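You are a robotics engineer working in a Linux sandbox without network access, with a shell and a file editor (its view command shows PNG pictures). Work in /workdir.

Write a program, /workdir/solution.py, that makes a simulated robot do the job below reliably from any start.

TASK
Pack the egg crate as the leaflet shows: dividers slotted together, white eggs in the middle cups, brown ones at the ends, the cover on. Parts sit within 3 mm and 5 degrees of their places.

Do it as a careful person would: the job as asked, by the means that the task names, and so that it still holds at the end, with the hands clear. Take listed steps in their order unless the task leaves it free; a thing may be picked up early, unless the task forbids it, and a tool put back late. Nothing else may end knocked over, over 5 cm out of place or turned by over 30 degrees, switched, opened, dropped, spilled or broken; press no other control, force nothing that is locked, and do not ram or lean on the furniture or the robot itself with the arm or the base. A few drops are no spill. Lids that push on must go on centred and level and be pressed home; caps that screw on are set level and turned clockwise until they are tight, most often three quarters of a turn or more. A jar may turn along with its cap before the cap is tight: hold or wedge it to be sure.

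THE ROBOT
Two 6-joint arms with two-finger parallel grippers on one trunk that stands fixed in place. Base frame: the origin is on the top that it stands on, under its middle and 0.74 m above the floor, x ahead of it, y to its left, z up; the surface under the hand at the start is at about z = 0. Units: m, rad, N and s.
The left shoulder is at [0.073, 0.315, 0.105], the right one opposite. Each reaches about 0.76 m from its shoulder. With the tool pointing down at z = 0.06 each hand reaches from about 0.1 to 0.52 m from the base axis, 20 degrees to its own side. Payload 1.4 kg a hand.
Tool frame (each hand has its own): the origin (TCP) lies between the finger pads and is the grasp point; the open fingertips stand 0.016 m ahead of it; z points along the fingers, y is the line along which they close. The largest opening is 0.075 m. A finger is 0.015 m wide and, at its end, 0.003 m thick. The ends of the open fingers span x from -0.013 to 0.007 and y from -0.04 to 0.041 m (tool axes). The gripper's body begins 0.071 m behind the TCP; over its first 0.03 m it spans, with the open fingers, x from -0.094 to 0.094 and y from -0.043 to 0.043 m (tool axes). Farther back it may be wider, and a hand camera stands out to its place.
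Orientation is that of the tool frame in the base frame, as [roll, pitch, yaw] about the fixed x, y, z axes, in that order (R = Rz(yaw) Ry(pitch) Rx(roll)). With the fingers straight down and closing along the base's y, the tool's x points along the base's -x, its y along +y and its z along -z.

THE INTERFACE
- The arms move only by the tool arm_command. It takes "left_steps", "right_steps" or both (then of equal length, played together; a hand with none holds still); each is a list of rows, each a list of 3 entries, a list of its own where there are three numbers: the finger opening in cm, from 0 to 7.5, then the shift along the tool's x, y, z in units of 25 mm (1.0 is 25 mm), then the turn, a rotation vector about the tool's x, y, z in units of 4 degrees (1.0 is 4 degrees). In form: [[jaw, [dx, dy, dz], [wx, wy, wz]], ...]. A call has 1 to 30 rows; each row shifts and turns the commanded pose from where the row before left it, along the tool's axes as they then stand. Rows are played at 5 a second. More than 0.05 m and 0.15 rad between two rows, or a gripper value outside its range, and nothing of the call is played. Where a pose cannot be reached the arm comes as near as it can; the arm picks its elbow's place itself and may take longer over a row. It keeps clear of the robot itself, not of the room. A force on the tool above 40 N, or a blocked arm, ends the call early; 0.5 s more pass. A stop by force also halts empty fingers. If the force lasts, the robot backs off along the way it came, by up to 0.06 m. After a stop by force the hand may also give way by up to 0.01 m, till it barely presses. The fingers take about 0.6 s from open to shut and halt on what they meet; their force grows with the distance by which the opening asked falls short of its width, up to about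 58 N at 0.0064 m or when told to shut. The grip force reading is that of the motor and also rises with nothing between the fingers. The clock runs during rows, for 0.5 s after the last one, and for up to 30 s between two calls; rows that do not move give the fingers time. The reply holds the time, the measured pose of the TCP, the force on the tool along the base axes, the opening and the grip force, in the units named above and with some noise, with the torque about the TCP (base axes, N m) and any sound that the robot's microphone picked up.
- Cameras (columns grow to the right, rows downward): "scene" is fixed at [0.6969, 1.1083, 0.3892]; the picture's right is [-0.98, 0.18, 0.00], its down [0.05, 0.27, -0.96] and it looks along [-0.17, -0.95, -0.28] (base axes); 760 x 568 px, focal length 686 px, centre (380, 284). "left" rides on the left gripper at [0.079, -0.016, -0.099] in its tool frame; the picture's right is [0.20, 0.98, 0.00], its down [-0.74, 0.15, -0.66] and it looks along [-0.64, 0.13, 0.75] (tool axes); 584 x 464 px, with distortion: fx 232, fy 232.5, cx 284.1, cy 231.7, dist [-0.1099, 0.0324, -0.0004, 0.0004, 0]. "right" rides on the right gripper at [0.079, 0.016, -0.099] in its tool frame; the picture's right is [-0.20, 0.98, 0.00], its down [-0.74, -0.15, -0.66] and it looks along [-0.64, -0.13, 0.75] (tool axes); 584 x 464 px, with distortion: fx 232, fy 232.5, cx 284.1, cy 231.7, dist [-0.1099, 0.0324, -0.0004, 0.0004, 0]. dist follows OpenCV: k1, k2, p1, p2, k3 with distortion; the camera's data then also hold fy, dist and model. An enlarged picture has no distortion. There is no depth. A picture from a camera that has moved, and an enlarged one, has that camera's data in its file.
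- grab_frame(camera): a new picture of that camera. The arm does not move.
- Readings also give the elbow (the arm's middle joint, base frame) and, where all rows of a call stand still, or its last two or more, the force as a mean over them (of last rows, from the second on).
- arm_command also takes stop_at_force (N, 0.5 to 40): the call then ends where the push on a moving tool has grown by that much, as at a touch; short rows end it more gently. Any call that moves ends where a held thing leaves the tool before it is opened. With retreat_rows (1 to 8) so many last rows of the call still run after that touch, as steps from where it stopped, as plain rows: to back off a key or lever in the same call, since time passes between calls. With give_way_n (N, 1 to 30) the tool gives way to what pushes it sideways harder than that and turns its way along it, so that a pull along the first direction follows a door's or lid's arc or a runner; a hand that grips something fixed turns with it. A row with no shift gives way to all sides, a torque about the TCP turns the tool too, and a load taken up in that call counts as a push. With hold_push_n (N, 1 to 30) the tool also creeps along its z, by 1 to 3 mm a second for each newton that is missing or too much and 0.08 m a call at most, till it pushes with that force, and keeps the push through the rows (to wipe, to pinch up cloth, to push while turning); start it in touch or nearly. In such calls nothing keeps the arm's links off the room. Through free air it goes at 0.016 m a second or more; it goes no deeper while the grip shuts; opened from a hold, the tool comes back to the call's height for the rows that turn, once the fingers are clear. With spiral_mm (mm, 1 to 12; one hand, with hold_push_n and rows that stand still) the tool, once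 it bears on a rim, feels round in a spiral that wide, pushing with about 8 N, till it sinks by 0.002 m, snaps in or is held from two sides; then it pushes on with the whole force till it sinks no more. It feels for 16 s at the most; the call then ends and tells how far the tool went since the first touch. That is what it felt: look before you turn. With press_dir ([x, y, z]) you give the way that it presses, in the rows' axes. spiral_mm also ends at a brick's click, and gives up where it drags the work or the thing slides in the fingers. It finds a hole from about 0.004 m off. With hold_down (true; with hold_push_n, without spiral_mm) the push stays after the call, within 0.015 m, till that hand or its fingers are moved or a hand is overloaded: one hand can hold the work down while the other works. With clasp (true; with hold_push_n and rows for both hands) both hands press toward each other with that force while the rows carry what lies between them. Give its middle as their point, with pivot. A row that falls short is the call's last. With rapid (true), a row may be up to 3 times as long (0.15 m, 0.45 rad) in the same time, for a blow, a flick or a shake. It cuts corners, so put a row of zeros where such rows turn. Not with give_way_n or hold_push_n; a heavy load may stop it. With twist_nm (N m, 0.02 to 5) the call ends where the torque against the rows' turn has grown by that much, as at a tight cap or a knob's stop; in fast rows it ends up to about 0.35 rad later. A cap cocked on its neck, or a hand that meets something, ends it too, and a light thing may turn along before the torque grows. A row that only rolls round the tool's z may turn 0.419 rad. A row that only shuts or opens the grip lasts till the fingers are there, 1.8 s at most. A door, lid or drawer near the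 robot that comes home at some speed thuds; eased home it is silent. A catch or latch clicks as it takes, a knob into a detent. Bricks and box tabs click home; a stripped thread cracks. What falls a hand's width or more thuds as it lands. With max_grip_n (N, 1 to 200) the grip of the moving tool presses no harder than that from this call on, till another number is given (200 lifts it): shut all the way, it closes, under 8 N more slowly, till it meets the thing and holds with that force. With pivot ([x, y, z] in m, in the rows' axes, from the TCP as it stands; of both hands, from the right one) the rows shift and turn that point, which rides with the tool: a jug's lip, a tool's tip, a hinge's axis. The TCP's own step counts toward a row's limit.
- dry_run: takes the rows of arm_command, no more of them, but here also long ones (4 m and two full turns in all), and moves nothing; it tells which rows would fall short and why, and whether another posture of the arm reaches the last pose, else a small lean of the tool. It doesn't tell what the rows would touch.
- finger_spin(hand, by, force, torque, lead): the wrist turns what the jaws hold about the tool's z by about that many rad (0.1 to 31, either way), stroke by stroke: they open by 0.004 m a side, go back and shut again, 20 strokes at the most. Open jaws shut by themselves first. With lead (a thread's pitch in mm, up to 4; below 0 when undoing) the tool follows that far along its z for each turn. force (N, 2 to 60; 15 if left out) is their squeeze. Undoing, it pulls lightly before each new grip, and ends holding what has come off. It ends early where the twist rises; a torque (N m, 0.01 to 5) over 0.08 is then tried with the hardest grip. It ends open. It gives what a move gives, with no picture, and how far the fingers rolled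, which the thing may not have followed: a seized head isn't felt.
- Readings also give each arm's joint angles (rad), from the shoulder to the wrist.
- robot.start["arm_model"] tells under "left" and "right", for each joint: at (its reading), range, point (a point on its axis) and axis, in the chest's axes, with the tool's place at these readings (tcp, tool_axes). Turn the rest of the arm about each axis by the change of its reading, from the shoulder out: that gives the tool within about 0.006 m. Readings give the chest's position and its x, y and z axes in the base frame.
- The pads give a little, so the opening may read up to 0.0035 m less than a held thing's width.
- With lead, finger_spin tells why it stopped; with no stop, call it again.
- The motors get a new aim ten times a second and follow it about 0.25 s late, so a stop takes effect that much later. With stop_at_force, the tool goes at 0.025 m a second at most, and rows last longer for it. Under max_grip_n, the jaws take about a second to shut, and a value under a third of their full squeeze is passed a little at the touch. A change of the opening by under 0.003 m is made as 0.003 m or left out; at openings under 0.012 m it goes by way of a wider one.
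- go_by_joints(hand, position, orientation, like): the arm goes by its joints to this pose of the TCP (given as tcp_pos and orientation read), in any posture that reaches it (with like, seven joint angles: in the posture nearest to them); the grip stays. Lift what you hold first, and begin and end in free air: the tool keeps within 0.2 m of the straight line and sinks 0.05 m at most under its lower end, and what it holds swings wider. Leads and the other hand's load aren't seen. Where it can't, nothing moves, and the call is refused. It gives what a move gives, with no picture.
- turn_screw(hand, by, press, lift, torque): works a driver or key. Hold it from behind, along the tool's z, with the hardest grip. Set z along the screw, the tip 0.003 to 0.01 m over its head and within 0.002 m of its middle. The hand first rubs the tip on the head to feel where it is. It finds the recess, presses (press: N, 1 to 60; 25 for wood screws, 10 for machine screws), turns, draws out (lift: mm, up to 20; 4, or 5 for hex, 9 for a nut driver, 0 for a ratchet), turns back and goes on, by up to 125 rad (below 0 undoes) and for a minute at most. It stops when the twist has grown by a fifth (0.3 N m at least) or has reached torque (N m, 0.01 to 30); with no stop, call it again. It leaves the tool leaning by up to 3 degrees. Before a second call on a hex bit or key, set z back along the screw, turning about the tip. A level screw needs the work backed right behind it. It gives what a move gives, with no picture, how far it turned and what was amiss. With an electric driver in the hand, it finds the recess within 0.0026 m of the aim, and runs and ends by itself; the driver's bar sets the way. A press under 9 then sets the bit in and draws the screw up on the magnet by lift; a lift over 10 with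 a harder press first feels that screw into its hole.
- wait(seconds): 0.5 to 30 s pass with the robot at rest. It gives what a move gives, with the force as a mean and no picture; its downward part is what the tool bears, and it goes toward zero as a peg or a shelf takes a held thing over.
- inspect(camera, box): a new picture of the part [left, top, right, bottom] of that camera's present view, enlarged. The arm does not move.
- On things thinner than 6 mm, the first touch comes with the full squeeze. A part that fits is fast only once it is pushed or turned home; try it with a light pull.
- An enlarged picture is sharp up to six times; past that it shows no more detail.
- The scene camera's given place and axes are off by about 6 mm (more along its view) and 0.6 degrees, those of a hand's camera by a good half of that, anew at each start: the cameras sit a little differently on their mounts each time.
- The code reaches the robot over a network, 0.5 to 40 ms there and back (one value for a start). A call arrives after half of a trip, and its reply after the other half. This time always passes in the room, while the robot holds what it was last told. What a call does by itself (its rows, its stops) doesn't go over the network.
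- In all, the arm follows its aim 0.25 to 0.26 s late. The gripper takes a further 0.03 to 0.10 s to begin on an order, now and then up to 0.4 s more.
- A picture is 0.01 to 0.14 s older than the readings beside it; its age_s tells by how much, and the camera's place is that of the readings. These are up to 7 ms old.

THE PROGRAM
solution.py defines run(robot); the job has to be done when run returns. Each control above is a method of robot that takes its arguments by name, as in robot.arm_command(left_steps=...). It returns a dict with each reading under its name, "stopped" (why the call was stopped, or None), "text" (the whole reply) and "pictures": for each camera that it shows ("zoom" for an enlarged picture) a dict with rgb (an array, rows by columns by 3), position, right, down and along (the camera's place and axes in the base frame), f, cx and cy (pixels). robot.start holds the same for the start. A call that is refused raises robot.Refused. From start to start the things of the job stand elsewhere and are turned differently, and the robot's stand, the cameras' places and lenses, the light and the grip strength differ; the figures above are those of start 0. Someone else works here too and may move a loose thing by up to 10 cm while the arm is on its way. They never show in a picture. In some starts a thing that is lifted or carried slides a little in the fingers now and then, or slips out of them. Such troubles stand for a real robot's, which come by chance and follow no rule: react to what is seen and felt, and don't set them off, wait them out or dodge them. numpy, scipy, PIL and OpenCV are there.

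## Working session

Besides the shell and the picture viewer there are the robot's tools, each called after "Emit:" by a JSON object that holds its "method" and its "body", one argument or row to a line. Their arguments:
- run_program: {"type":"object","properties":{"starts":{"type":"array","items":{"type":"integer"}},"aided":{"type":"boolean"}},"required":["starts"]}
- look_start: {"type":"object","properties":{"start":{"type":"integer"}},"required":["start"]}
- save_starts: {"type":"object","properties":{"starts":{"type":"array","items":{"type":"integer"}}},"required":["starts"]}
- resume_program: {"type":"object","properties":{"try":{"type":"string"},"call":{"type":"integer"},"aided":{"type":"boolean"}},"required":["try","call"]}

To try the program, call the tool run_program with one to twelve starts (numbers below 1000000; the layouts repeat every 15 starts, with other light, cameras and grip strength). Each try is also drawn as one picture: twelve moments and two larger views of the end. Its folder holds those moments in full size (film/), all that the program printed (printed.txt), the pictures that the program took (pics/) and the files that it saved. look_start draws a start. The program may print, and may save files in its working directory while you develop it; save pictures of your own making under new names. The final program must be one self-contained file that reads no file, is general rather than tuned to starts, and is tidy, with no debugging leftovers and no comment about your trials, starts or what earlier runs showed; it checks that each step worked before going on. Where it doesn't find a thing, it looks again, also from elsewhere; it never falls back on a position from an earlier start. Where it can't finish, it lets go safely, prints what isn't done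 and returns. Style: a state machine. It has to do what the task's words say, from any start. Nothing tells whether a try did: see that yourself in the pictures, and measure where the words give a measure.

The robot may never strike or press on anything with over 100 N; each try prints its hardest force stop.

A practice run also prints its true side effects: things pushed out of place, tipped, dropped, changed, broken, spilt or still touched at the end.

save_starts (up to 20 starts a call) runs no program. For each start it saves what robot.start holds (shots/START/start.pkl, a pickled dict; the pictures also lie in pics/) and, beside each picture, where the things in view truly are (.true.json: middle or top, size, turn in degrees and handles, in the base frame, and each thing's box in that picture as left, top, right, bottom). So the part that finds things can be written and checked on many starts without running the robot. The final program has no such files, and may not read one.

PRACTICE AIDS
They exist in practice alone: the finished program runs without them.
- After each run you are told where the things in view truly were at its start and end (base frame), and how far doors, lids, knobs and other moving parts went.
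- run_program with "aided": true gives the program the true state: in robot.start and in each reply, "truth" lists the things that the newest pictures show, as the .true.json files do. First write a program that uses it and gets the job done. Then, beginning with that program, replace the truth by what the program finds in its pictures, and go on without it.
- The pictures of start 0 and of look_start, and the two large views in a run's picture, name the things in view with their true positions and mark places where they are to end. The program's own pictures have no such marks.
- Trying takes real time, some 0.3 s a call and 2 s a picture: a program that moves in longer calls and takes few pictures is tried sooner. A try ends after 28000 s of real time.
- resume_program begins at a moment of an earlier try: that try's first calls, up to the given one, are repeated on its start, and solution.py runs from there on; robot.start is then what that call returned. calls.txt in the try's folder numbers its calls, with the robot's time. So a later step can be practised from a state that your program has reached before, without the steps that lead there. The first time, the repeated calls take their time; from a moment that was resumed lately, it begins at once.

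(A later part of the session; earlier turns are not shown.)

```bash
cd /workdir; wc -l src/*.py dev/*.py; cat src/01_geom.py src/02_shape.py
```

```text
    89 src/01_geom.py
   199 src/02_shape.py
   239 src/03_view.py
    86 src/04_parts.py
   104 src/05_robot.py
   132 src/06_map.py
   222 src/07_arm.py
   123 src/08_world.py
    91 src/09_find.py
   180 src/10_survey.py
   194 src/11_plan.py
    95 src/12_scout.py
   192 src/13_hands.py
   148 src/14_job.py
    45 dev/cal3.py
    15 dev/cal4.py
    23 dev/cal5.py
    42 dev/cal6.py
    28 dev/cal7.py
    28 dev/cal_crate.py
    37 dev/cal_rest.py
    38 dev/cal_rest2.py
    33 dev/col.py
     8 dev/ed.py
    26 dev/errmodel.py
    30 dev/exp1.py
    22 dev/exp2.py
    14 dev/exp3.py
    59 dev/exp4.py
    17 dev/exp5.py
    76 dev/exp6.py
   113 dev/exp7.py
    89 dev/exp8.py
    15 dev/exp9.py
    39 dev/fake.py
    95 dev/hooks.py
    44 dev/job.py
    51 dev/kin0.py
    69 dev/lib.py
    15 dev/mont.py
    16 dev/plot.py
    24 dev/sum.py
    10 dev/t1.py
     7 dev/t10.py
     7 dev/t2.py
    15 dev/t3.py
    17 dev/t4.py
    12 dev/t5.py
    32 dev/t6.py
    12 dev/t7.py
    27 dev/t8.py
     8 dev/t9.py
    23 dev/util.py
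     8 dev/vm.py
  3383 total
import copy
import functools
import itertools
import math

import cv2
import numpy as np
from scipy.linalg import block_diag
from scipy.spatial import ConvexHull
from scipy.spatial.transform import Rotation

MM = 0.001
DEG = math.pi / 180
X, Y, Z = np.eye(3)


# ---------------------------------------------------------------- poses

def pose(R=None, p=None):
    T = np.eye(4)
    if R is not None:
        T[:3, :3] = R
    if p is not None:
        T[:3, 3] = p
    return T


def turn(vector):
    return Rotation.from_rotvec(np.asarray(vector, float)).as_matrix()


def turn_vector(R):
    return Rotation.from_matrix(R).as_rotvec()


def inv(T):
    return pose(T[:3, :3].T, -T[:3, :3].T @ T[:3, 3])


def apply(T, points):
    return np.asarray(points) @ T[:3, :3].T + T[:3, 3]


def flat(x, y, yaw, z=0.0):
    """An upright pose."""
    return pose(turn(Z * yaw), [x, y, z])


def yaw_of(T):
    return math.atan2(T[1, 0], T[0, 0])


def shifted(T, d):
    return pose(T[:3, :3], T[:3, 3] + d)


def unit(v):
    v = np.asarray(v, float)
    return v / np.maximum(np.linalg.norm(v, axis=-1, keepdims=True), 1e-12)


def angle(a, b):
    return math.acos(float(np.clip(unit(a) @ unit(b), -1, 1)))


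def swing(a, b):
    """The shortest turn that takes direction a to direction b."""
    axis = np.cross(a, b)
    return turn(unit(axis if np.linalg.norm(axis) > 1e-9 else np.cross(a, [0.6, 0.8, 0.1])) * angle(a, b))


def gap(A, B):
    """Shift and turn, along the base axes, that take pose A to pose B."""
    return np.r_[B[:3, 3] - A[:3, 3], turn_vector(B[:3, :3] @ A[:3, :3].T)]


def nudged(T, d):
    return pose(turn(d[3:]) @ T[:3, :3], T[:3, 3] + d[:3])


def between(A, B, share):
    return nudged(A, gap(A, B) * share)


def down(yaw, tilt=0.0, lean=0.0):
    """Tool axes: fingers down, the camera behind the heading `yaw`; `tilt` swings the fingers toward
    the heading and `lean` to its left."""
    return turn(Z * yaw) @ turn(-Y * tilt) @ turn(X * lean) @ np.diag([-1.0, 1.0, -1.0])


# ---------------------------------------------------------------- solid models

TABLE, WOOD, FLOOR, GREY, TEAK, HANDLE, BROWN, WHITE, PAPER, HAND = range(10)
# Colour of each surface: log lightness, log red/green, log green/blue.
COLOURS = np.array([[4.65, -0.18, -0.16], [5.00, 0.20, 0.45], [4.50, 0.30, 0.75], [5.05, 0.05, 0.10],
                    [4.35, 0.42, 0.60], [4.50, 0.62, 0.50], [4.75, 0.38, 0.48], [5.25, 0.04, 0.08],
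                    [5.20, 0.05, 0.08], [3.90, 0.03, 0.00]])


class Shape:
    """A rigid thing made of convex pieces and rings, with sample points along its edges."""

    def __init__(self):
        self.pieces, self.rings, self.corners = [], [], np.zeros((0, 3))
        self.points, self.tangents = np.zeros((0, 3)), np.zeros((0, 3))

    def _add_edge(self, points, tangents):
        self.points = np.vstack([self.points, points])
        self.tangents = np.vstack([self.tangents, np.broadcast_to(tangents, points.shape)])

    def hull(self, corners, surface, spacing=5 * MM, few=2):
        corners = np.asarray(corners, float)
        planes = []
        for plane in ConvexHull(corners).equations:
            if not any(np.allclose(plane, other, atol=1e-6) for other in planes):
                planes.append(plane)
        planes = np.array(planes)
        self.pieces.append((planes, surface))
        self.corners = np.vstack([self.corners, corners])
        on = np.abs(corners @ planes[:, :3].T + planes[:, 3]) < 1e-7
        for i, j in itertools.combinations(range(len(corners)), 2):
            length = np.linalg.norm(corners[j] - corners[i])
            if spacing and (on[i] & on[j]).sum() >= 2 and length > 2.5 * MM:
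                count = round(length / spacing)
                share = (np.arange(count)[:, None] + 0.5) / count if count > 2 else np.linspace([0.3], [0.7], few)
                self._add_edge(corners[i] + share * (corners[j] - corners[i]), (corners[j] - corners[i]) / length)
        return self

    def box(self, xs, ys, zs, surface, spacing=5 * MM):
        return self.hull(list(itertools.product(xs, ys, zs)), surface, spacing)

    def ring(self, x, y, inner, outer, bottom, top):
        self.rings.append((x, y, inner, outer, bottom, top))
        self.corners = np.vstack([self.corners, [x, y, top]])
        a = np.linspace(0, 2 * math.pi, 24, endpoint=False)
        for radius in (inner, outer):
            self._add_edge(np.c_[x + radius * np.cos(a), y + radius * np.sin(a), np.full(24, top)],
                           np.c_[-np.sin(a), np.cos(a), 0 * a])
        return self

    def edges(self, eye):
        return self.points, self.tangents

    def distance(self, points):
        """A lower bound of each point's distance."""
        gaps = [(points @ planes[:, :3].T + planes[:, 3]).max(1) for planes, _ in self.pieces]
        gaps += [np.maximum(np.linalg.norm(points[:, :2] - (x, y), axis=1) - outer, points[:, 2] - top)
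                 for x, y, _, outer, _, top in self.rings]
        return np.min(gaps, axis=0)

    def cast(self, eye, rays):
        """Distance, normal and surface of the first hit of each ray."""
        dist, normal, surface = np.full(len(rays), np.inf), np.zeros_like(rays), np.zeros(len(rays), int)

        def take(hit, t, n, kind):
            hit = hit & (t > 0) & (t < dist)
            dist[hit], normal[hit], surface[hit] = t[hit], np.broadcast_to(n, rays.shape)[hit], kind

        for planes, kind in self.pieces:
            rate = rays @ planes[:, :3].T
            rate[np.abs(rate) < 1e-12] = 1e-12
            t = -(planes[:, :3] @ eye + planes[:, 3]) / rate
            entry = np.where(rate < 0, t, -np.inf)
            first = entry.max(1)
            take(first < np.where(rate > 0, t, np.inf).min(1), first, planes[entry.argmax(1), :3], kind)
        for x, y, inner, outer, bottom, top in self.rings:
            o, d = eye[:2] - (x, y), rays[:, :2]
            t = (top - eye[2]) / np.minimum(rays[:, 2], -1e-9)
            radius = np.linalg.norm(o + t[:, None] * d, axis=1)
            take((radius > inner) & (radius < outer), t, Z, GREY)
            a, b = (d * d).sum(1) + 1e-12, d @ o
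            for r, sign in ((outer, 1), (inner, -1)):
                root = b * b - a * (o @ o - r * r)
                t = (-b - sign * np.sqrt(np.maximum(root, 0))) / a
                z = eye[2] + t * rays[:, 2]
                take((root > 0) & (z > bottom) & (z < top), t, np.c_[sign * (o + t[:, None] * d) / r, 0 * t], GREY)
        return dist, normal, surface


class EggShape:
    """An egg about its middle, with its long axis along z."""

    def __init__(self, surface, radius=21.3 * MM, half=28.6 * MM, taper=0.135):
        self.surface, self.taper, self.axes = surface, taper, np.array([radius, radius, half])
        t = np.linspace(0, math.pi, 181)
        self.r = radius * np.sin(t) * (1 + taper * np.cos(t))
        self.z = half * np.cos(t)
        self.slope = np.arctan2(-np.gradient(self.z), np.gradient(self.r))
        self.points = self.support(unit(np.random.default_rng(0).normal(size=(200, 3))))
        self.corners = np.array(list(itertools.product((-1.02, 1.02), repeat=3))) * self.axes

    def support(self, normals):
        """The points of the shell that have these normals."""
        slope = np.arccos(np.clip(normals[:, 2], -1, 1))
        r, z = np.interp(slope, self.slope, self.r), np.interp(slope, self.slope, self.z)
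        return np.c_[unit(normals[:, :2]) * r[:, None], z]

    def edges(self, eye):
        toward = unit(eye)
        a = np.linspace(0, 2 * math.pi, 64, endpoint=False)[:, None]
        first = unit(np.cross(toward, [0.6, 0.8, 0.01]))
        out = np.cos(a) * first + np.sin(a) * np.cross(toward, first)
        normals = out
        for _ in range(3):
            sine = (self.support(normals) * normals).sum(1, keepdims=True) / np.linalg.norm(eye)
            normals = out * np.sqrt(np.maximum(1 - sine ** 2, 0)) + toward * sine
        points = self.support(normals)
        return points, unit(np.cross(normals, points - eye))

    def distance(self, points):
        radius = np.linalg.norm(points[:, :2], axis=1)
        slope = self.slope[::6]
        reach = self.r[::6] * np.sin(slope) + self.z[::6] * np.cos(slope)
        return (radius[:, None] * np.sin(slope) + points[:, 2:] * np.cos(slope) - reach).max(1)

    def cast(self, eye, rays):
        """Meets each ray with the ellipsoid that is as wide as the egg at that height."""
        t = -rays @ eye
        for _ in range(3):
            swell = 1 + self.taper * np.clip((eye[2] + t * rays[:, 2]) / self.axes[2], -1, 1)
            axes = self.axes * np.c_[swell, swell, np.ones(len(rays))] - 0.2 * MM
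            o, d = eye / axes, rays / axes
            a, b = (d * d).sum(1), (d * o).sum(1)
            root = b * b - a * ((o * o).sum(1) - 1)
            t = (-b - np.sqrt(np.maximum(root, 0))) / a
        normal = unit((o + t[:, None] * d) / axes)
        return np.where((root > 0) & (t > 0), t, np.inf), normal, np.full(len(rays), self.surface)


class Group:
    """Several bodies taken as one shape."""

    def __init__(self, bodies):
        self.bodies = bodies
        self.corners = np.vstack([apply(body.T, body.shape.corners) for body in bodies])

    def edges(self, eye):
        parts = [(body.T, *body.shape.edges(apply(inv(body.T), eye))) for body in self.bodies]
        return (np.vstack([apply(T, points) for T, points, _ in parts]),
                np.vstack([tangents @ T[:3, :3].T for T, _, tangents in parts]))

    def cast(self, eye, rays):
        return cast_all(self.bodies, eye, rays)[:3]


class Body:
    """A shape at a pose."""

    def __init__(self, shape, T):
        self.shape, self.T = shape, T
        self.low, self.high = shape.corners.min(0), shape.corners.max(0)

    @property
    def at(self):
        return self.T[:3, 3]

    def near_rays(self, eye, rays):
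        """Indices of the rays that pass through the body's bounding box."""
        o, d = apply(inv(self.T), eye), rays @ self.T[:3, :3] + 1e-12
        a, b = (self.low - o) / d, (self.high - o) / d
        return np.flatnonzero(np.maximum(a, b).min(1) > np.maximum(np.minimum(a, b).max(1), 0))

    def cast(self, eye, rays):
        dist, normal, surface = self.shape.cast(apply(inv(self.T), eye), rays @ self.T[:3, :3])
        return dist, normal @ self.T[:3, :3].T, surface

    def distance(self, points, cap):
        """Each point's distance, counted up to `cap`."""
        local = apply(inv(self.T), points)
        near = ((local > self.low - cap) & (local < self.high + cap)).all(-1)
        result = np.full(near.shape, cap)
        if near.any():
            result[near] = np.minimum(self.shape.distance(local[near]), cap)
        return result


def cast_all(bodies, eye, rays):
    """First hits among the bodies: distance, normal, surface and the body's index (-1: the table)."""
    dist, normal = np.full(len(rays), np.inf), np.tile(Z, (len(rays), 1))
    surface, index = np.full(len(rays), TABLE), np.full(len(rays), -1)
    for k, body in enumerate(bodies):
        near = body.near_rays(eye, rays)
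        if len(near):
            d, n, s = body.cast(eye, rays[near])
            first = d < dist[near]
            hit = near[first]
            dist[hit], normal[hit], surface[hit], index[hit] = d[first], n[first], s[first], k
    return dist, normal, surface, index
```

```bash
cd /workdir; cat src/03_view.py src/04_parts.py
```

```text
# ---------------------------------------------------------------- pictures and edge fitting

CHANNEL_WEIGHT = np.array([0.6, 1.5, 1.0])
DRAWS = np.random.default_rng(0).normal(size=(1500, 6))


class View:
    """A picture with its camera."""

    def __init__(self, picture):
        self.rgb = np.asarray(picture["rgb"])
        self.height, self.width = self.rgb.shape[:2]
        axes = np.column_stack([picture["right"], picture["down"], picture["along"]])
        self.T = pose(Rotation.from_matrix(axes).as_matrix(), picture["position"])
        self.focal = np.array([picture["f"], picture.get("fy", picture["f"])])
        self.centre = np.array([picture["cx"], picture["cy"]]) - 0.5
        self.dist = np.array(picture.get("dist", np.zeros(5)), float)
        log = np.log(self.rgb.astype(np.float32) + 16)
        self.colour = np.dstack([log.mean(2), log[..., 0] - log[..., 1], log[..., 1] - log[..., 2]])
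        self.blurred = {}
        self.camera = None

    @property
    def eye(self):
        return self.T[:3, 3]

    def smooth(self, sigma):
        if sigma not in self.blurred:
            self.blurred[sigma] = cv2.GaussianBlur(self.colour, (0, 0), sigma)
        return self.blurred[sigma]

    def _distort(self, xy):
        k1, k2, p1, p2, k3 = self.dist
        x, y = xy[..., 0], xy[..., 1]
        rr = np.minimum(x * x + y * y, 4.0)
        gain = 1 + rr * (k1 + rr * (k2 + rr * k3))
        return np.stack([x * gain + 2 * p1 * x * y + p2 * (rr + 2 * x * x),
                         y * gain + 2 * p2 * x * y + p1 * (rr + 2 * y * y)], -1)

    def project(self, points):
        local = (np.asarray(points) - self.eye) @ self.T[:3, :3]
        xy = local[..., :2] / np.maximum(local[..., 2:], 1e-4)
        return (self._distort(xy) if self.dist.any() else xy) * self.focal + self.centre

    def rays(self, pixels):
        seen = (np.asarray(pixels, float) - self.centre) / self.focal
        xy = seen.copy()
        for _ in range(8 if self.dist.any() else 0):
            xy += seen - self._distort(xy)
        return unit(np.concatenate([xy, np.ones_like(xy[..., :1])], -1)) @ self.T[:3, :3].T

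    def on_level(self, pixels, z):
        rays = self.rays(pixels)
        return self.eye + rays * (z - self.eye[2]) / np.minimum(rays[..., 2:], -1e-3)

    def inside(self, pixels, margin=3):
        u, v = pixels[..., 0], pixels[..., 1]
        return (u >= margin) & (v >= margin) & (u <= self.width - 1 - margin) & (v <= self.height - 1 - margin)

    def scale(self, point):
        """Pixels per metre at this point."""
        return self.focal[0] / max(np.linalg.norm(point - self.eye), 0.02)


def sample(image, pixels):
    """The image's values at a table of pixels."""
    parts = np.array_split(pixels.astype(np.float32), len(pixels) // 30000 + 1)
    return np.concatenate([cv2.remap(image, part, None, cv2.INTER_LINEAR, borderMode=cv2.BORDER_REPLICATE) for part in parts])


class Edges:
    """The edge points of a body that a view should show, with the colour step expected across each."""

    def __init__(self, view, body, others=(), side=1.3, least=0.12):
        points, tangents = body.shape.edges(apply(inv(body.T), view.eye))
        world = apply(body.T, points)
        pixels = view.project(world)
        along = view.project(world + 1e-4 * tangents @ body.T[:3, :3].T) - pixels
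        keep = np.flatnonzero(view.inside(pixels) & (np.linalg.norm(along, axis=1) > 2e-5 * view.scale(body.at)))
        bodies = [body, *others]
        reach = np.linalg.norm(world[keep] - view.eye, axis=1)
        dist, _, surface, _ = cast_all(bodies, view.eye, unit(world[keep] - view.eye))
        hidden = dist < reach - np.where((surface == BROWN) | (surface == WHITE), 6 * MM, 0.3 * MM)
        keep, reach = keep[~hidden], reach[~hidden]
        across = unit(along[keep]) @ np.array([[0, 1.0], [-1.0, 0]])
        if not len(keep):
            self.index = keep
            return
        side = max(side, 0.4 * MM * view.scale(body.at))
        sides = [cast_all(bodies, view.eye, view.rays(pixels[keep] + sign * side * across)) for sign in (-1, 1)]
        colours, clear = [], np.ones(len(keep), bool)
        for dist, normal, surface, index in sides:
            colour = COLOURS[surface]
            colour[:, 0] += 0.45 * (np.maximum(normal[:, 2], 0) - 1) * (surface < BROWN)
            colour[:, 0] -= 0.25 * (dist > reach + 5 * MM) * (surface != HAND)
            colours.append(colour)
            clear &= (index == 0) | (dist > reach - 1.5 * MM)
        step = (colours[1] - colours[0]) * CHANNEL_WEIGHT
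        self.rounded = isinstance(body.shape, EggShape)
        clear &= ((np.linalg.norm(step, axis=1) > least) | self.rounded) & ((sides[0][3] == 0) | (sides[1][3] == 0))
        self.view, self.index = view, keep[clear]
        self.points, self.tangents = points[self.index], tangents[self.index]
        self.across, self.step = across[clear], step[clear]
        beyond = [(dist > reach + 3 * MM) | (index != 0) for dist, _, _, index in sides]
        self.outward = (beyond[1] * 1.0 - beyond[0])[clear]

    def __len__(self):
        return len(self.index)

    def search(self, T, reach, blur):
        """Looks across each edge for its colour step: the pixels found and how well they agree.
        The shading of a rounded thing can't be foreseen, so there the step is taken as it shows."""
        pixels = self.view.project(apply(T, self.points))
        stride = max(0.5, blur / 2)
        offsets = np.arange(-math.ceil(reach / stride) - 2, math.ceil(reach / stride) + 3) * stride
        line = pixels[:, None] + offsets[None, :, None] * self.across[:, None]
        along = self.across[:, None, ::-1] * (1, -1)
        image = self.view.smooth(blur)
        profile = sum(sample(image, line + k * blur * along) for k in (-1.5, 0, 1.5)) / 3 * CHANNEL_WEIGHT
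        slope = (profile[:, 2:] - profile[:, :-2]) * (1.3 * math.hypot(blur, 0.7) / stride)
        step = profile[:, -1] - profile[:, 0] if self.rounded else self.step
        size = np.maximum(np.linalg.norm(step, axis=1), 0.12)[:, None]
        response = np.einsum("nsc,nc->ns", slope, step) / size
        alike = response / (np.linalg.norm(slope, axis=2) + 1e-6)
        middle, offsets = response[:, 1:-1], offsets[2:-2]
        peak = (middle >= response[:, :-2]) & (middle > response[:, 2:]) & self.view.inside(line[:, 2:-2], 2)
        merit = peak * np.clip((middle - 0.03) / (0.4 * size), 0, 1) * np.clip((alike[:, 1:-1] - 0.3) / 0.4, 0, 1)
        strength = np.clip(middle / size, 0, 1)
        best = (merit * (1 + strength) * np.exp(-0.5 * (offsets / (0.7 * reach)) ** 2)).argmax(1)
        rows = np.arange(len(best))
        left, top, right = (response[rows, best + k] for k in range(3))
        fine = np.clip(0.5 * (left - right) / np.minimum(left - 2 * top + right, -1e-9), -0.5, 0.5)
        return pixels + (offsets[best] + fine * stride)[:, None] * self.across, merit[rows, best]

    def linearised(self, T, found):
        """Distances to the pixels found, and their derivatives by the body's shift and turn."""
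        world = apply(T, self.points)
        pixels = self.view.project(world)
        by_shift = np.column_stack([((self.view.project(world + 1e-5 * axis) - pixels) * self.across).sum(1) / 1e-5
                                    for axis in (X, Y, Z)])
        return ((found - pixels) * self.across).sum(1), np.c_[by_shift, np.cross(world - T[:3, 3], by_shift)]


class Fit:
    """A pose found in a picture. Of the edge points `expected` there, `count` show; `info` and `pull` are
    the curvature and the slope of the edges' misfit at that pose."""

    def __init__(self, T, count=0, expected=0, info=None, pull=None):
        self.T, self.count, self.expected, self.info, self.pull = T, count, expected, info, pull
        self.support = count / max(expected, 25)


def spread(shift, tilt):
    """Covariance of a pose known to within these shifts and turns."""
    return np.diag(np.r_[np.broadcast_to(shift, 3), np.broadcast_to(tilt, 3)] ** 2)


def turned(doubt, axes):
    """A covariance given along these axes, along the axes that they are given in."""
    frame = np.kron(np.eye(2), axes[:3, :3])
    return frame @ doubt @ frame.T


def about(doubt, lever):
    """A covariance about one point, about the point that lies `lever` from it."""
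    carry = np.eye(6)
    carry[:3, 3:] = np.cross(np.eye(3), lever).T
    return carry @ doubt @ carry.T


def fit_pose(view, body, doubt, others=(), reaches=(5, 3, 2, 1.5), anchor=None):
    """Moves the body until its edges lie on those in the view; `doubt` is its covariance about `anchor`.
    Blur and rounded corners make a thing look a little larger or smaller, so that swell is fitted too."""
    swell, swell_doubt = 0.0, 0.3 + 0.2 * MM * view.scale(body.at)
    T, anchor, prior = body.T, body.T if anchor is None else anchor, np.linalg.inv(doubt)
    for reach in reaches:
        edges = Edges(view, Body(body.shape, T), others, side=max(1.3, reach / 4))
        if len(edges) < 8:
            return Fit(T)
        found, merit = edges.search(T, reach, max(0.6, reach / 5))
        for width in (0.6, 0.4, 0.3, 0.3, 0.3):
            miss, J = edges.linearised(T, found)
            rest = miss - swell * edges.outward
            weight = merit / (1 + (rest / (width * reach)) ** 2) ** 2 / max(0.6, reach / 3) ** 2
            out = weight * edges.outward
            firm = out @ edges.outward + 3 / swell_doubt ** 2
            info = J.T @ (J * weight[:, None]) - np.outer(out @ J, out @ J) / firm
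            pull = J.T @ (weight * miss) - (out @ J) * (out @ miss) / firm
            step = np.linalg.solve(info + prior, pull + prior @ gap(T, anchor))
            T, pull, swell = nudged(T, step), pull - info @ step, out @ (miss - J @ step) / firm
    good = (merit > 0.4) & (np.abs(rest) < 0.7 * reach)
    return Fit(T, int(good.sum()), len(good), info, pull)


def edge_scores(view, body, moves, others, blur):
    """How well the body's edges agree with the view after each of these shifts and turns."""
    edges = Edges(view, body, others, side=max(1.3, blur))
    if len(edges) < 8:
        return np.zeros(len(moves))
    pick = slice(None, None, len(edges) // 260 + 1)
    image = view.smooth(blur)
    slopes = [cv2.Sobel(image, cv2.CV_32F, dx, 1 - dx, scale=blur / 3) for dx in (1, 0)]
    arms = edges.points[pick] @ body.T[:3, :3].T
    across, step = edges.across[pick], edges.step[pick]
    pixels = view.project(arms @ turn(moves[:, 3:]).swapaxes(1, 2) + body.at + moves[:, None, :3])
    weights = (step * CHANNEL_WEIGHT / np.maximum((step ** 2).sum(1, keepdims=True), 0.015)).astype(np.float32)
    response = sum((sample(slope, pixels) * weights).sum(2) * across[:, k] for k, slope in enumerate(slopes))
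    return (np.clip(response / 0.5, -0.3, 1) * view.inside(pixels)).mean(1)


def pixel_doubt(view, body, doubt):
    """How many pixels the body's corners may lie off where they are expected."""
    moves = DRAWS[:24] @ np.linalg.cholesky(doubt).T
    arms = body.shape.corners[::len(body.shape.corners) // 12 + 1] @ body.T[:3, :3].T
    pixels = view.project(arms @ turn(moves[:, 3:]).swapaxes(1, 2) + body.at + moves[:, None, :3])
    return float(np.median(np.linalg.norm(pixels.std(0), axis=1)))


def search_pose(view, body, doubt, others=()):
    """Finds the body anywhere within its doubt: tries poses from coarse to fine, then fits the edges."""
    root, size = np.linalg.cholesky(doubt), pixel_doubt(view, body, doubt)
    starts, width, blur = np.zeros((1, 6)), 1.6, float(np.clip(size / 3, 1.5, 8))
    while size * width > 2.5:
        count = len(DRAWS) // len(starts) * len(starts)
        draws = np.repeat(starts, count // len(starts), 0) + DRAWS[:count] * width
        scores = edge_scores(view, body, draws @ root.T, others, round(blur, 1)) - 0.001 * (draws ** 2).sum(1)
        width, blur, starts = width * 0.3, max(blur * 0.55, 1.2), []
        for k in np.argsort(-scores)[:150]:
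            if len(starts) < 5 and all(np.linalg.norm(draws[k] - other) > 2 * width for other in starts):
                starts.append(draws[k])
        starts = np.array(starts)
    best = None
    for start in starts[:2]:
        fit = fit_pose(view, Body(body.shape, nudged(body.T, root @ start)), 2 * doubt, others, anchor=body.T)
        best = fit if best is None or fit.count > best.count else best
        if best.support > 0.85:
            break
    return best

# ---------------------------------------------------------------- the parts

def mm(*values):
    return np.array(values, float) * MM


CRATE_FEET, FLOOR_Z, WALL_Z = mm(3, 8, 24)
DIVIDER_HEIGHT = 26 * MM
HALF_LENGTH = {"long": 91.5 * MM, "short": 61.5 * MM}
CRATE_CUPS = [mm(x, y, 38) for x in (-60, 0, 60) for y in (-30, 30)]
BOARD_CUPS = [mm(x, y, 38) for x in (-78, 0, 78) for y in (-39, 39)]
# Divider frames lie in the middle of the lower edge, x along the divider.
RACK_SLOTS = [("long", flat(0, 45 * MM, 0, 6 * MM)), ("short", flat(0, 0, 0, 6 * MM)),
              ("short", flat(0, -45 * MM, 0, 6 * MM))]
CRATE_SLOTS = [("long", flat(0, 0, 0, FLOOR_Z)), ("short", flat(-30 * MM, 0, math.pi / 2, FLOOR_Z)),
               ("short", flat(30 * MM, 0, math.pi / 2, FLOOR_Z))]


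def crate_shape():
    shape = Shape().box(mm(-107, 107), mm(-77, 77), mm(0.7, 7.4), WOOD)
    shape.box(mm(-88, 88), mm(-58, 58), mm(1, 8), FLOOR, 0)
    for s in (-1, 1):
        shape.box(mm(-97, 97), s * mm(62.5, 67), mm(7, 24), WOOD)
        shape.box(s * mm(92.5, 97), mm(-67, 67), mm(7, 24), WOOD)
        for span in (mm(-92.5, -32.7), mm(-27.3, 27.3), mm(32.7, 92.5)):
            shape.box(span, s * mm(58, 62.5), mm(7, 24), WOOD)
        for span in (mm(-62.5, -2.7), mm(2.7, 62.5)):
            shape.box(s * mm(88, 92.5), span, mm(7, 24), WOOD)
    for x, y, _ in CRATE_CUPS:
        shape.ring(x, y, *mm(15.5, 21, 8, 21))
    return shape


def divider_shape(kind):
    shape, end = Shape(), HALF_LENGTH[kind] / MM - 0.15
    teeth = [(-end, -32.6), (-27.4, 27.4), (32.6, end)] if kind == "long" else [(-end, -2.6), (2.6, end)]
    outlines = [[(-end, 0), (end, 0), (end, 12.5), (-end, 12.5)]]
    outlines += [[(a, 12.5), (b, 12.5), (b, 23.4), (b - 2.6, 26), (a + 2.6, 26), (a, 23.4)] for a, b in teeth]
    for outline in outlines:
        shape.hull([mm(x, y, z if kind == "long" else 26 - z) for x, z in outline for y in (-2, 2)], TEAK, 3 * MM, 8)
    return shape


def rack_shape():
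    shape = Shape().box(mm(-40, 40), mm(-65, 65), mm(0.5, 5.6), WOOD)
    for y, s, t in itertools.product((-45, 0, 45), (-1, 1), (-1, 1)):
        shape.box(s * mm(12.2, 23.7), mm(y + 3.4 * t, y + 10.9 * t), mm(5.6, 13.8), WOOD)
    return shape


def board_shape():
    shape = Shape().box(mm(-115, 115), mm(-71.5, 71.5), mm(0.5, 5.8), WOOD)
    for x, y, _ in BOARD_CUPS:
        shape.ring(x, y, *mm(15.5, 21, 6, 19))
    return shape


def cover_shape():
    shape = Shape()
    wall = ((0, 0), (0, 66), (6, 66), (6, 2.6), (3, 0))
    for s in (-1, 1):
        shape.hull([mm(x, s * (74.5 - d), z) for x in (-104.5, 104.5) for d, z in wall], WOOD)
        shape.hull([mm(s * (104.5 - d), y, z) for y in (-74.5, 74.5) for d, z in wall], WOOD)
        shape.box(mm(-104.4, 104.4), s * mm(52.6, 74.4), mm(66, 70.8), WOOD)
    shape.box(mm(-104.4, 104.4), mm(-12.9, 12.9), mm(66, 70.8), WOOD)
    return shape.box(mm(-39.2, 39.2), mm(-7.4, 7.4), mm(70.8, 92.2), HANDLE)


def leaflet_shape():
    """A tent of card; it is known by the drawings on its face."""
    side = ((-97, 0), (-97, 4), (52, 266), (58, 264), (97, 0))
    shape = Shape().hull([mm(x, y, z) for x in (-210, 210) for y, z in side], PAPER, 0)
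    up, out = unit([0, 149, 262]), unit([0, -262, 149])
    for drawing in (((56, 15), (56, 113), (194.5, 113), (194.5, 15)),
                    ((-95, 47), (-93, 78), (-60, 127), (39, 94), (40, 67), (7, 13)),
                    ((-199, 47), (-198, 68), (-177, 100), (-109, 77), (-109, 57), (-131, 25)),
                    ((-199, 182), (-177, 221), (-109, 199), (-131, 159))):
        shape.hull([mm(x, -97, 4) + (s * up + d * out) * MM for x, s in drawing for d in (-1, 0.2)], FLOOR, 6 * MM)
    return shape


SHAPES = {"leaflet": leaflet_shape(), "cover": cover_shape(), "crate": crate_shape(), "board": board_shape(),
          "rack": rack_shape(), "long": divider_shape("long"), "short": divider_shape("short"),
          "brown": EggShape(BROWN), "white": EggShape(WHITE), "egg": EggShape(BROWN)}
EGG_COUNT = {"white": 2, "brown": 4}
```

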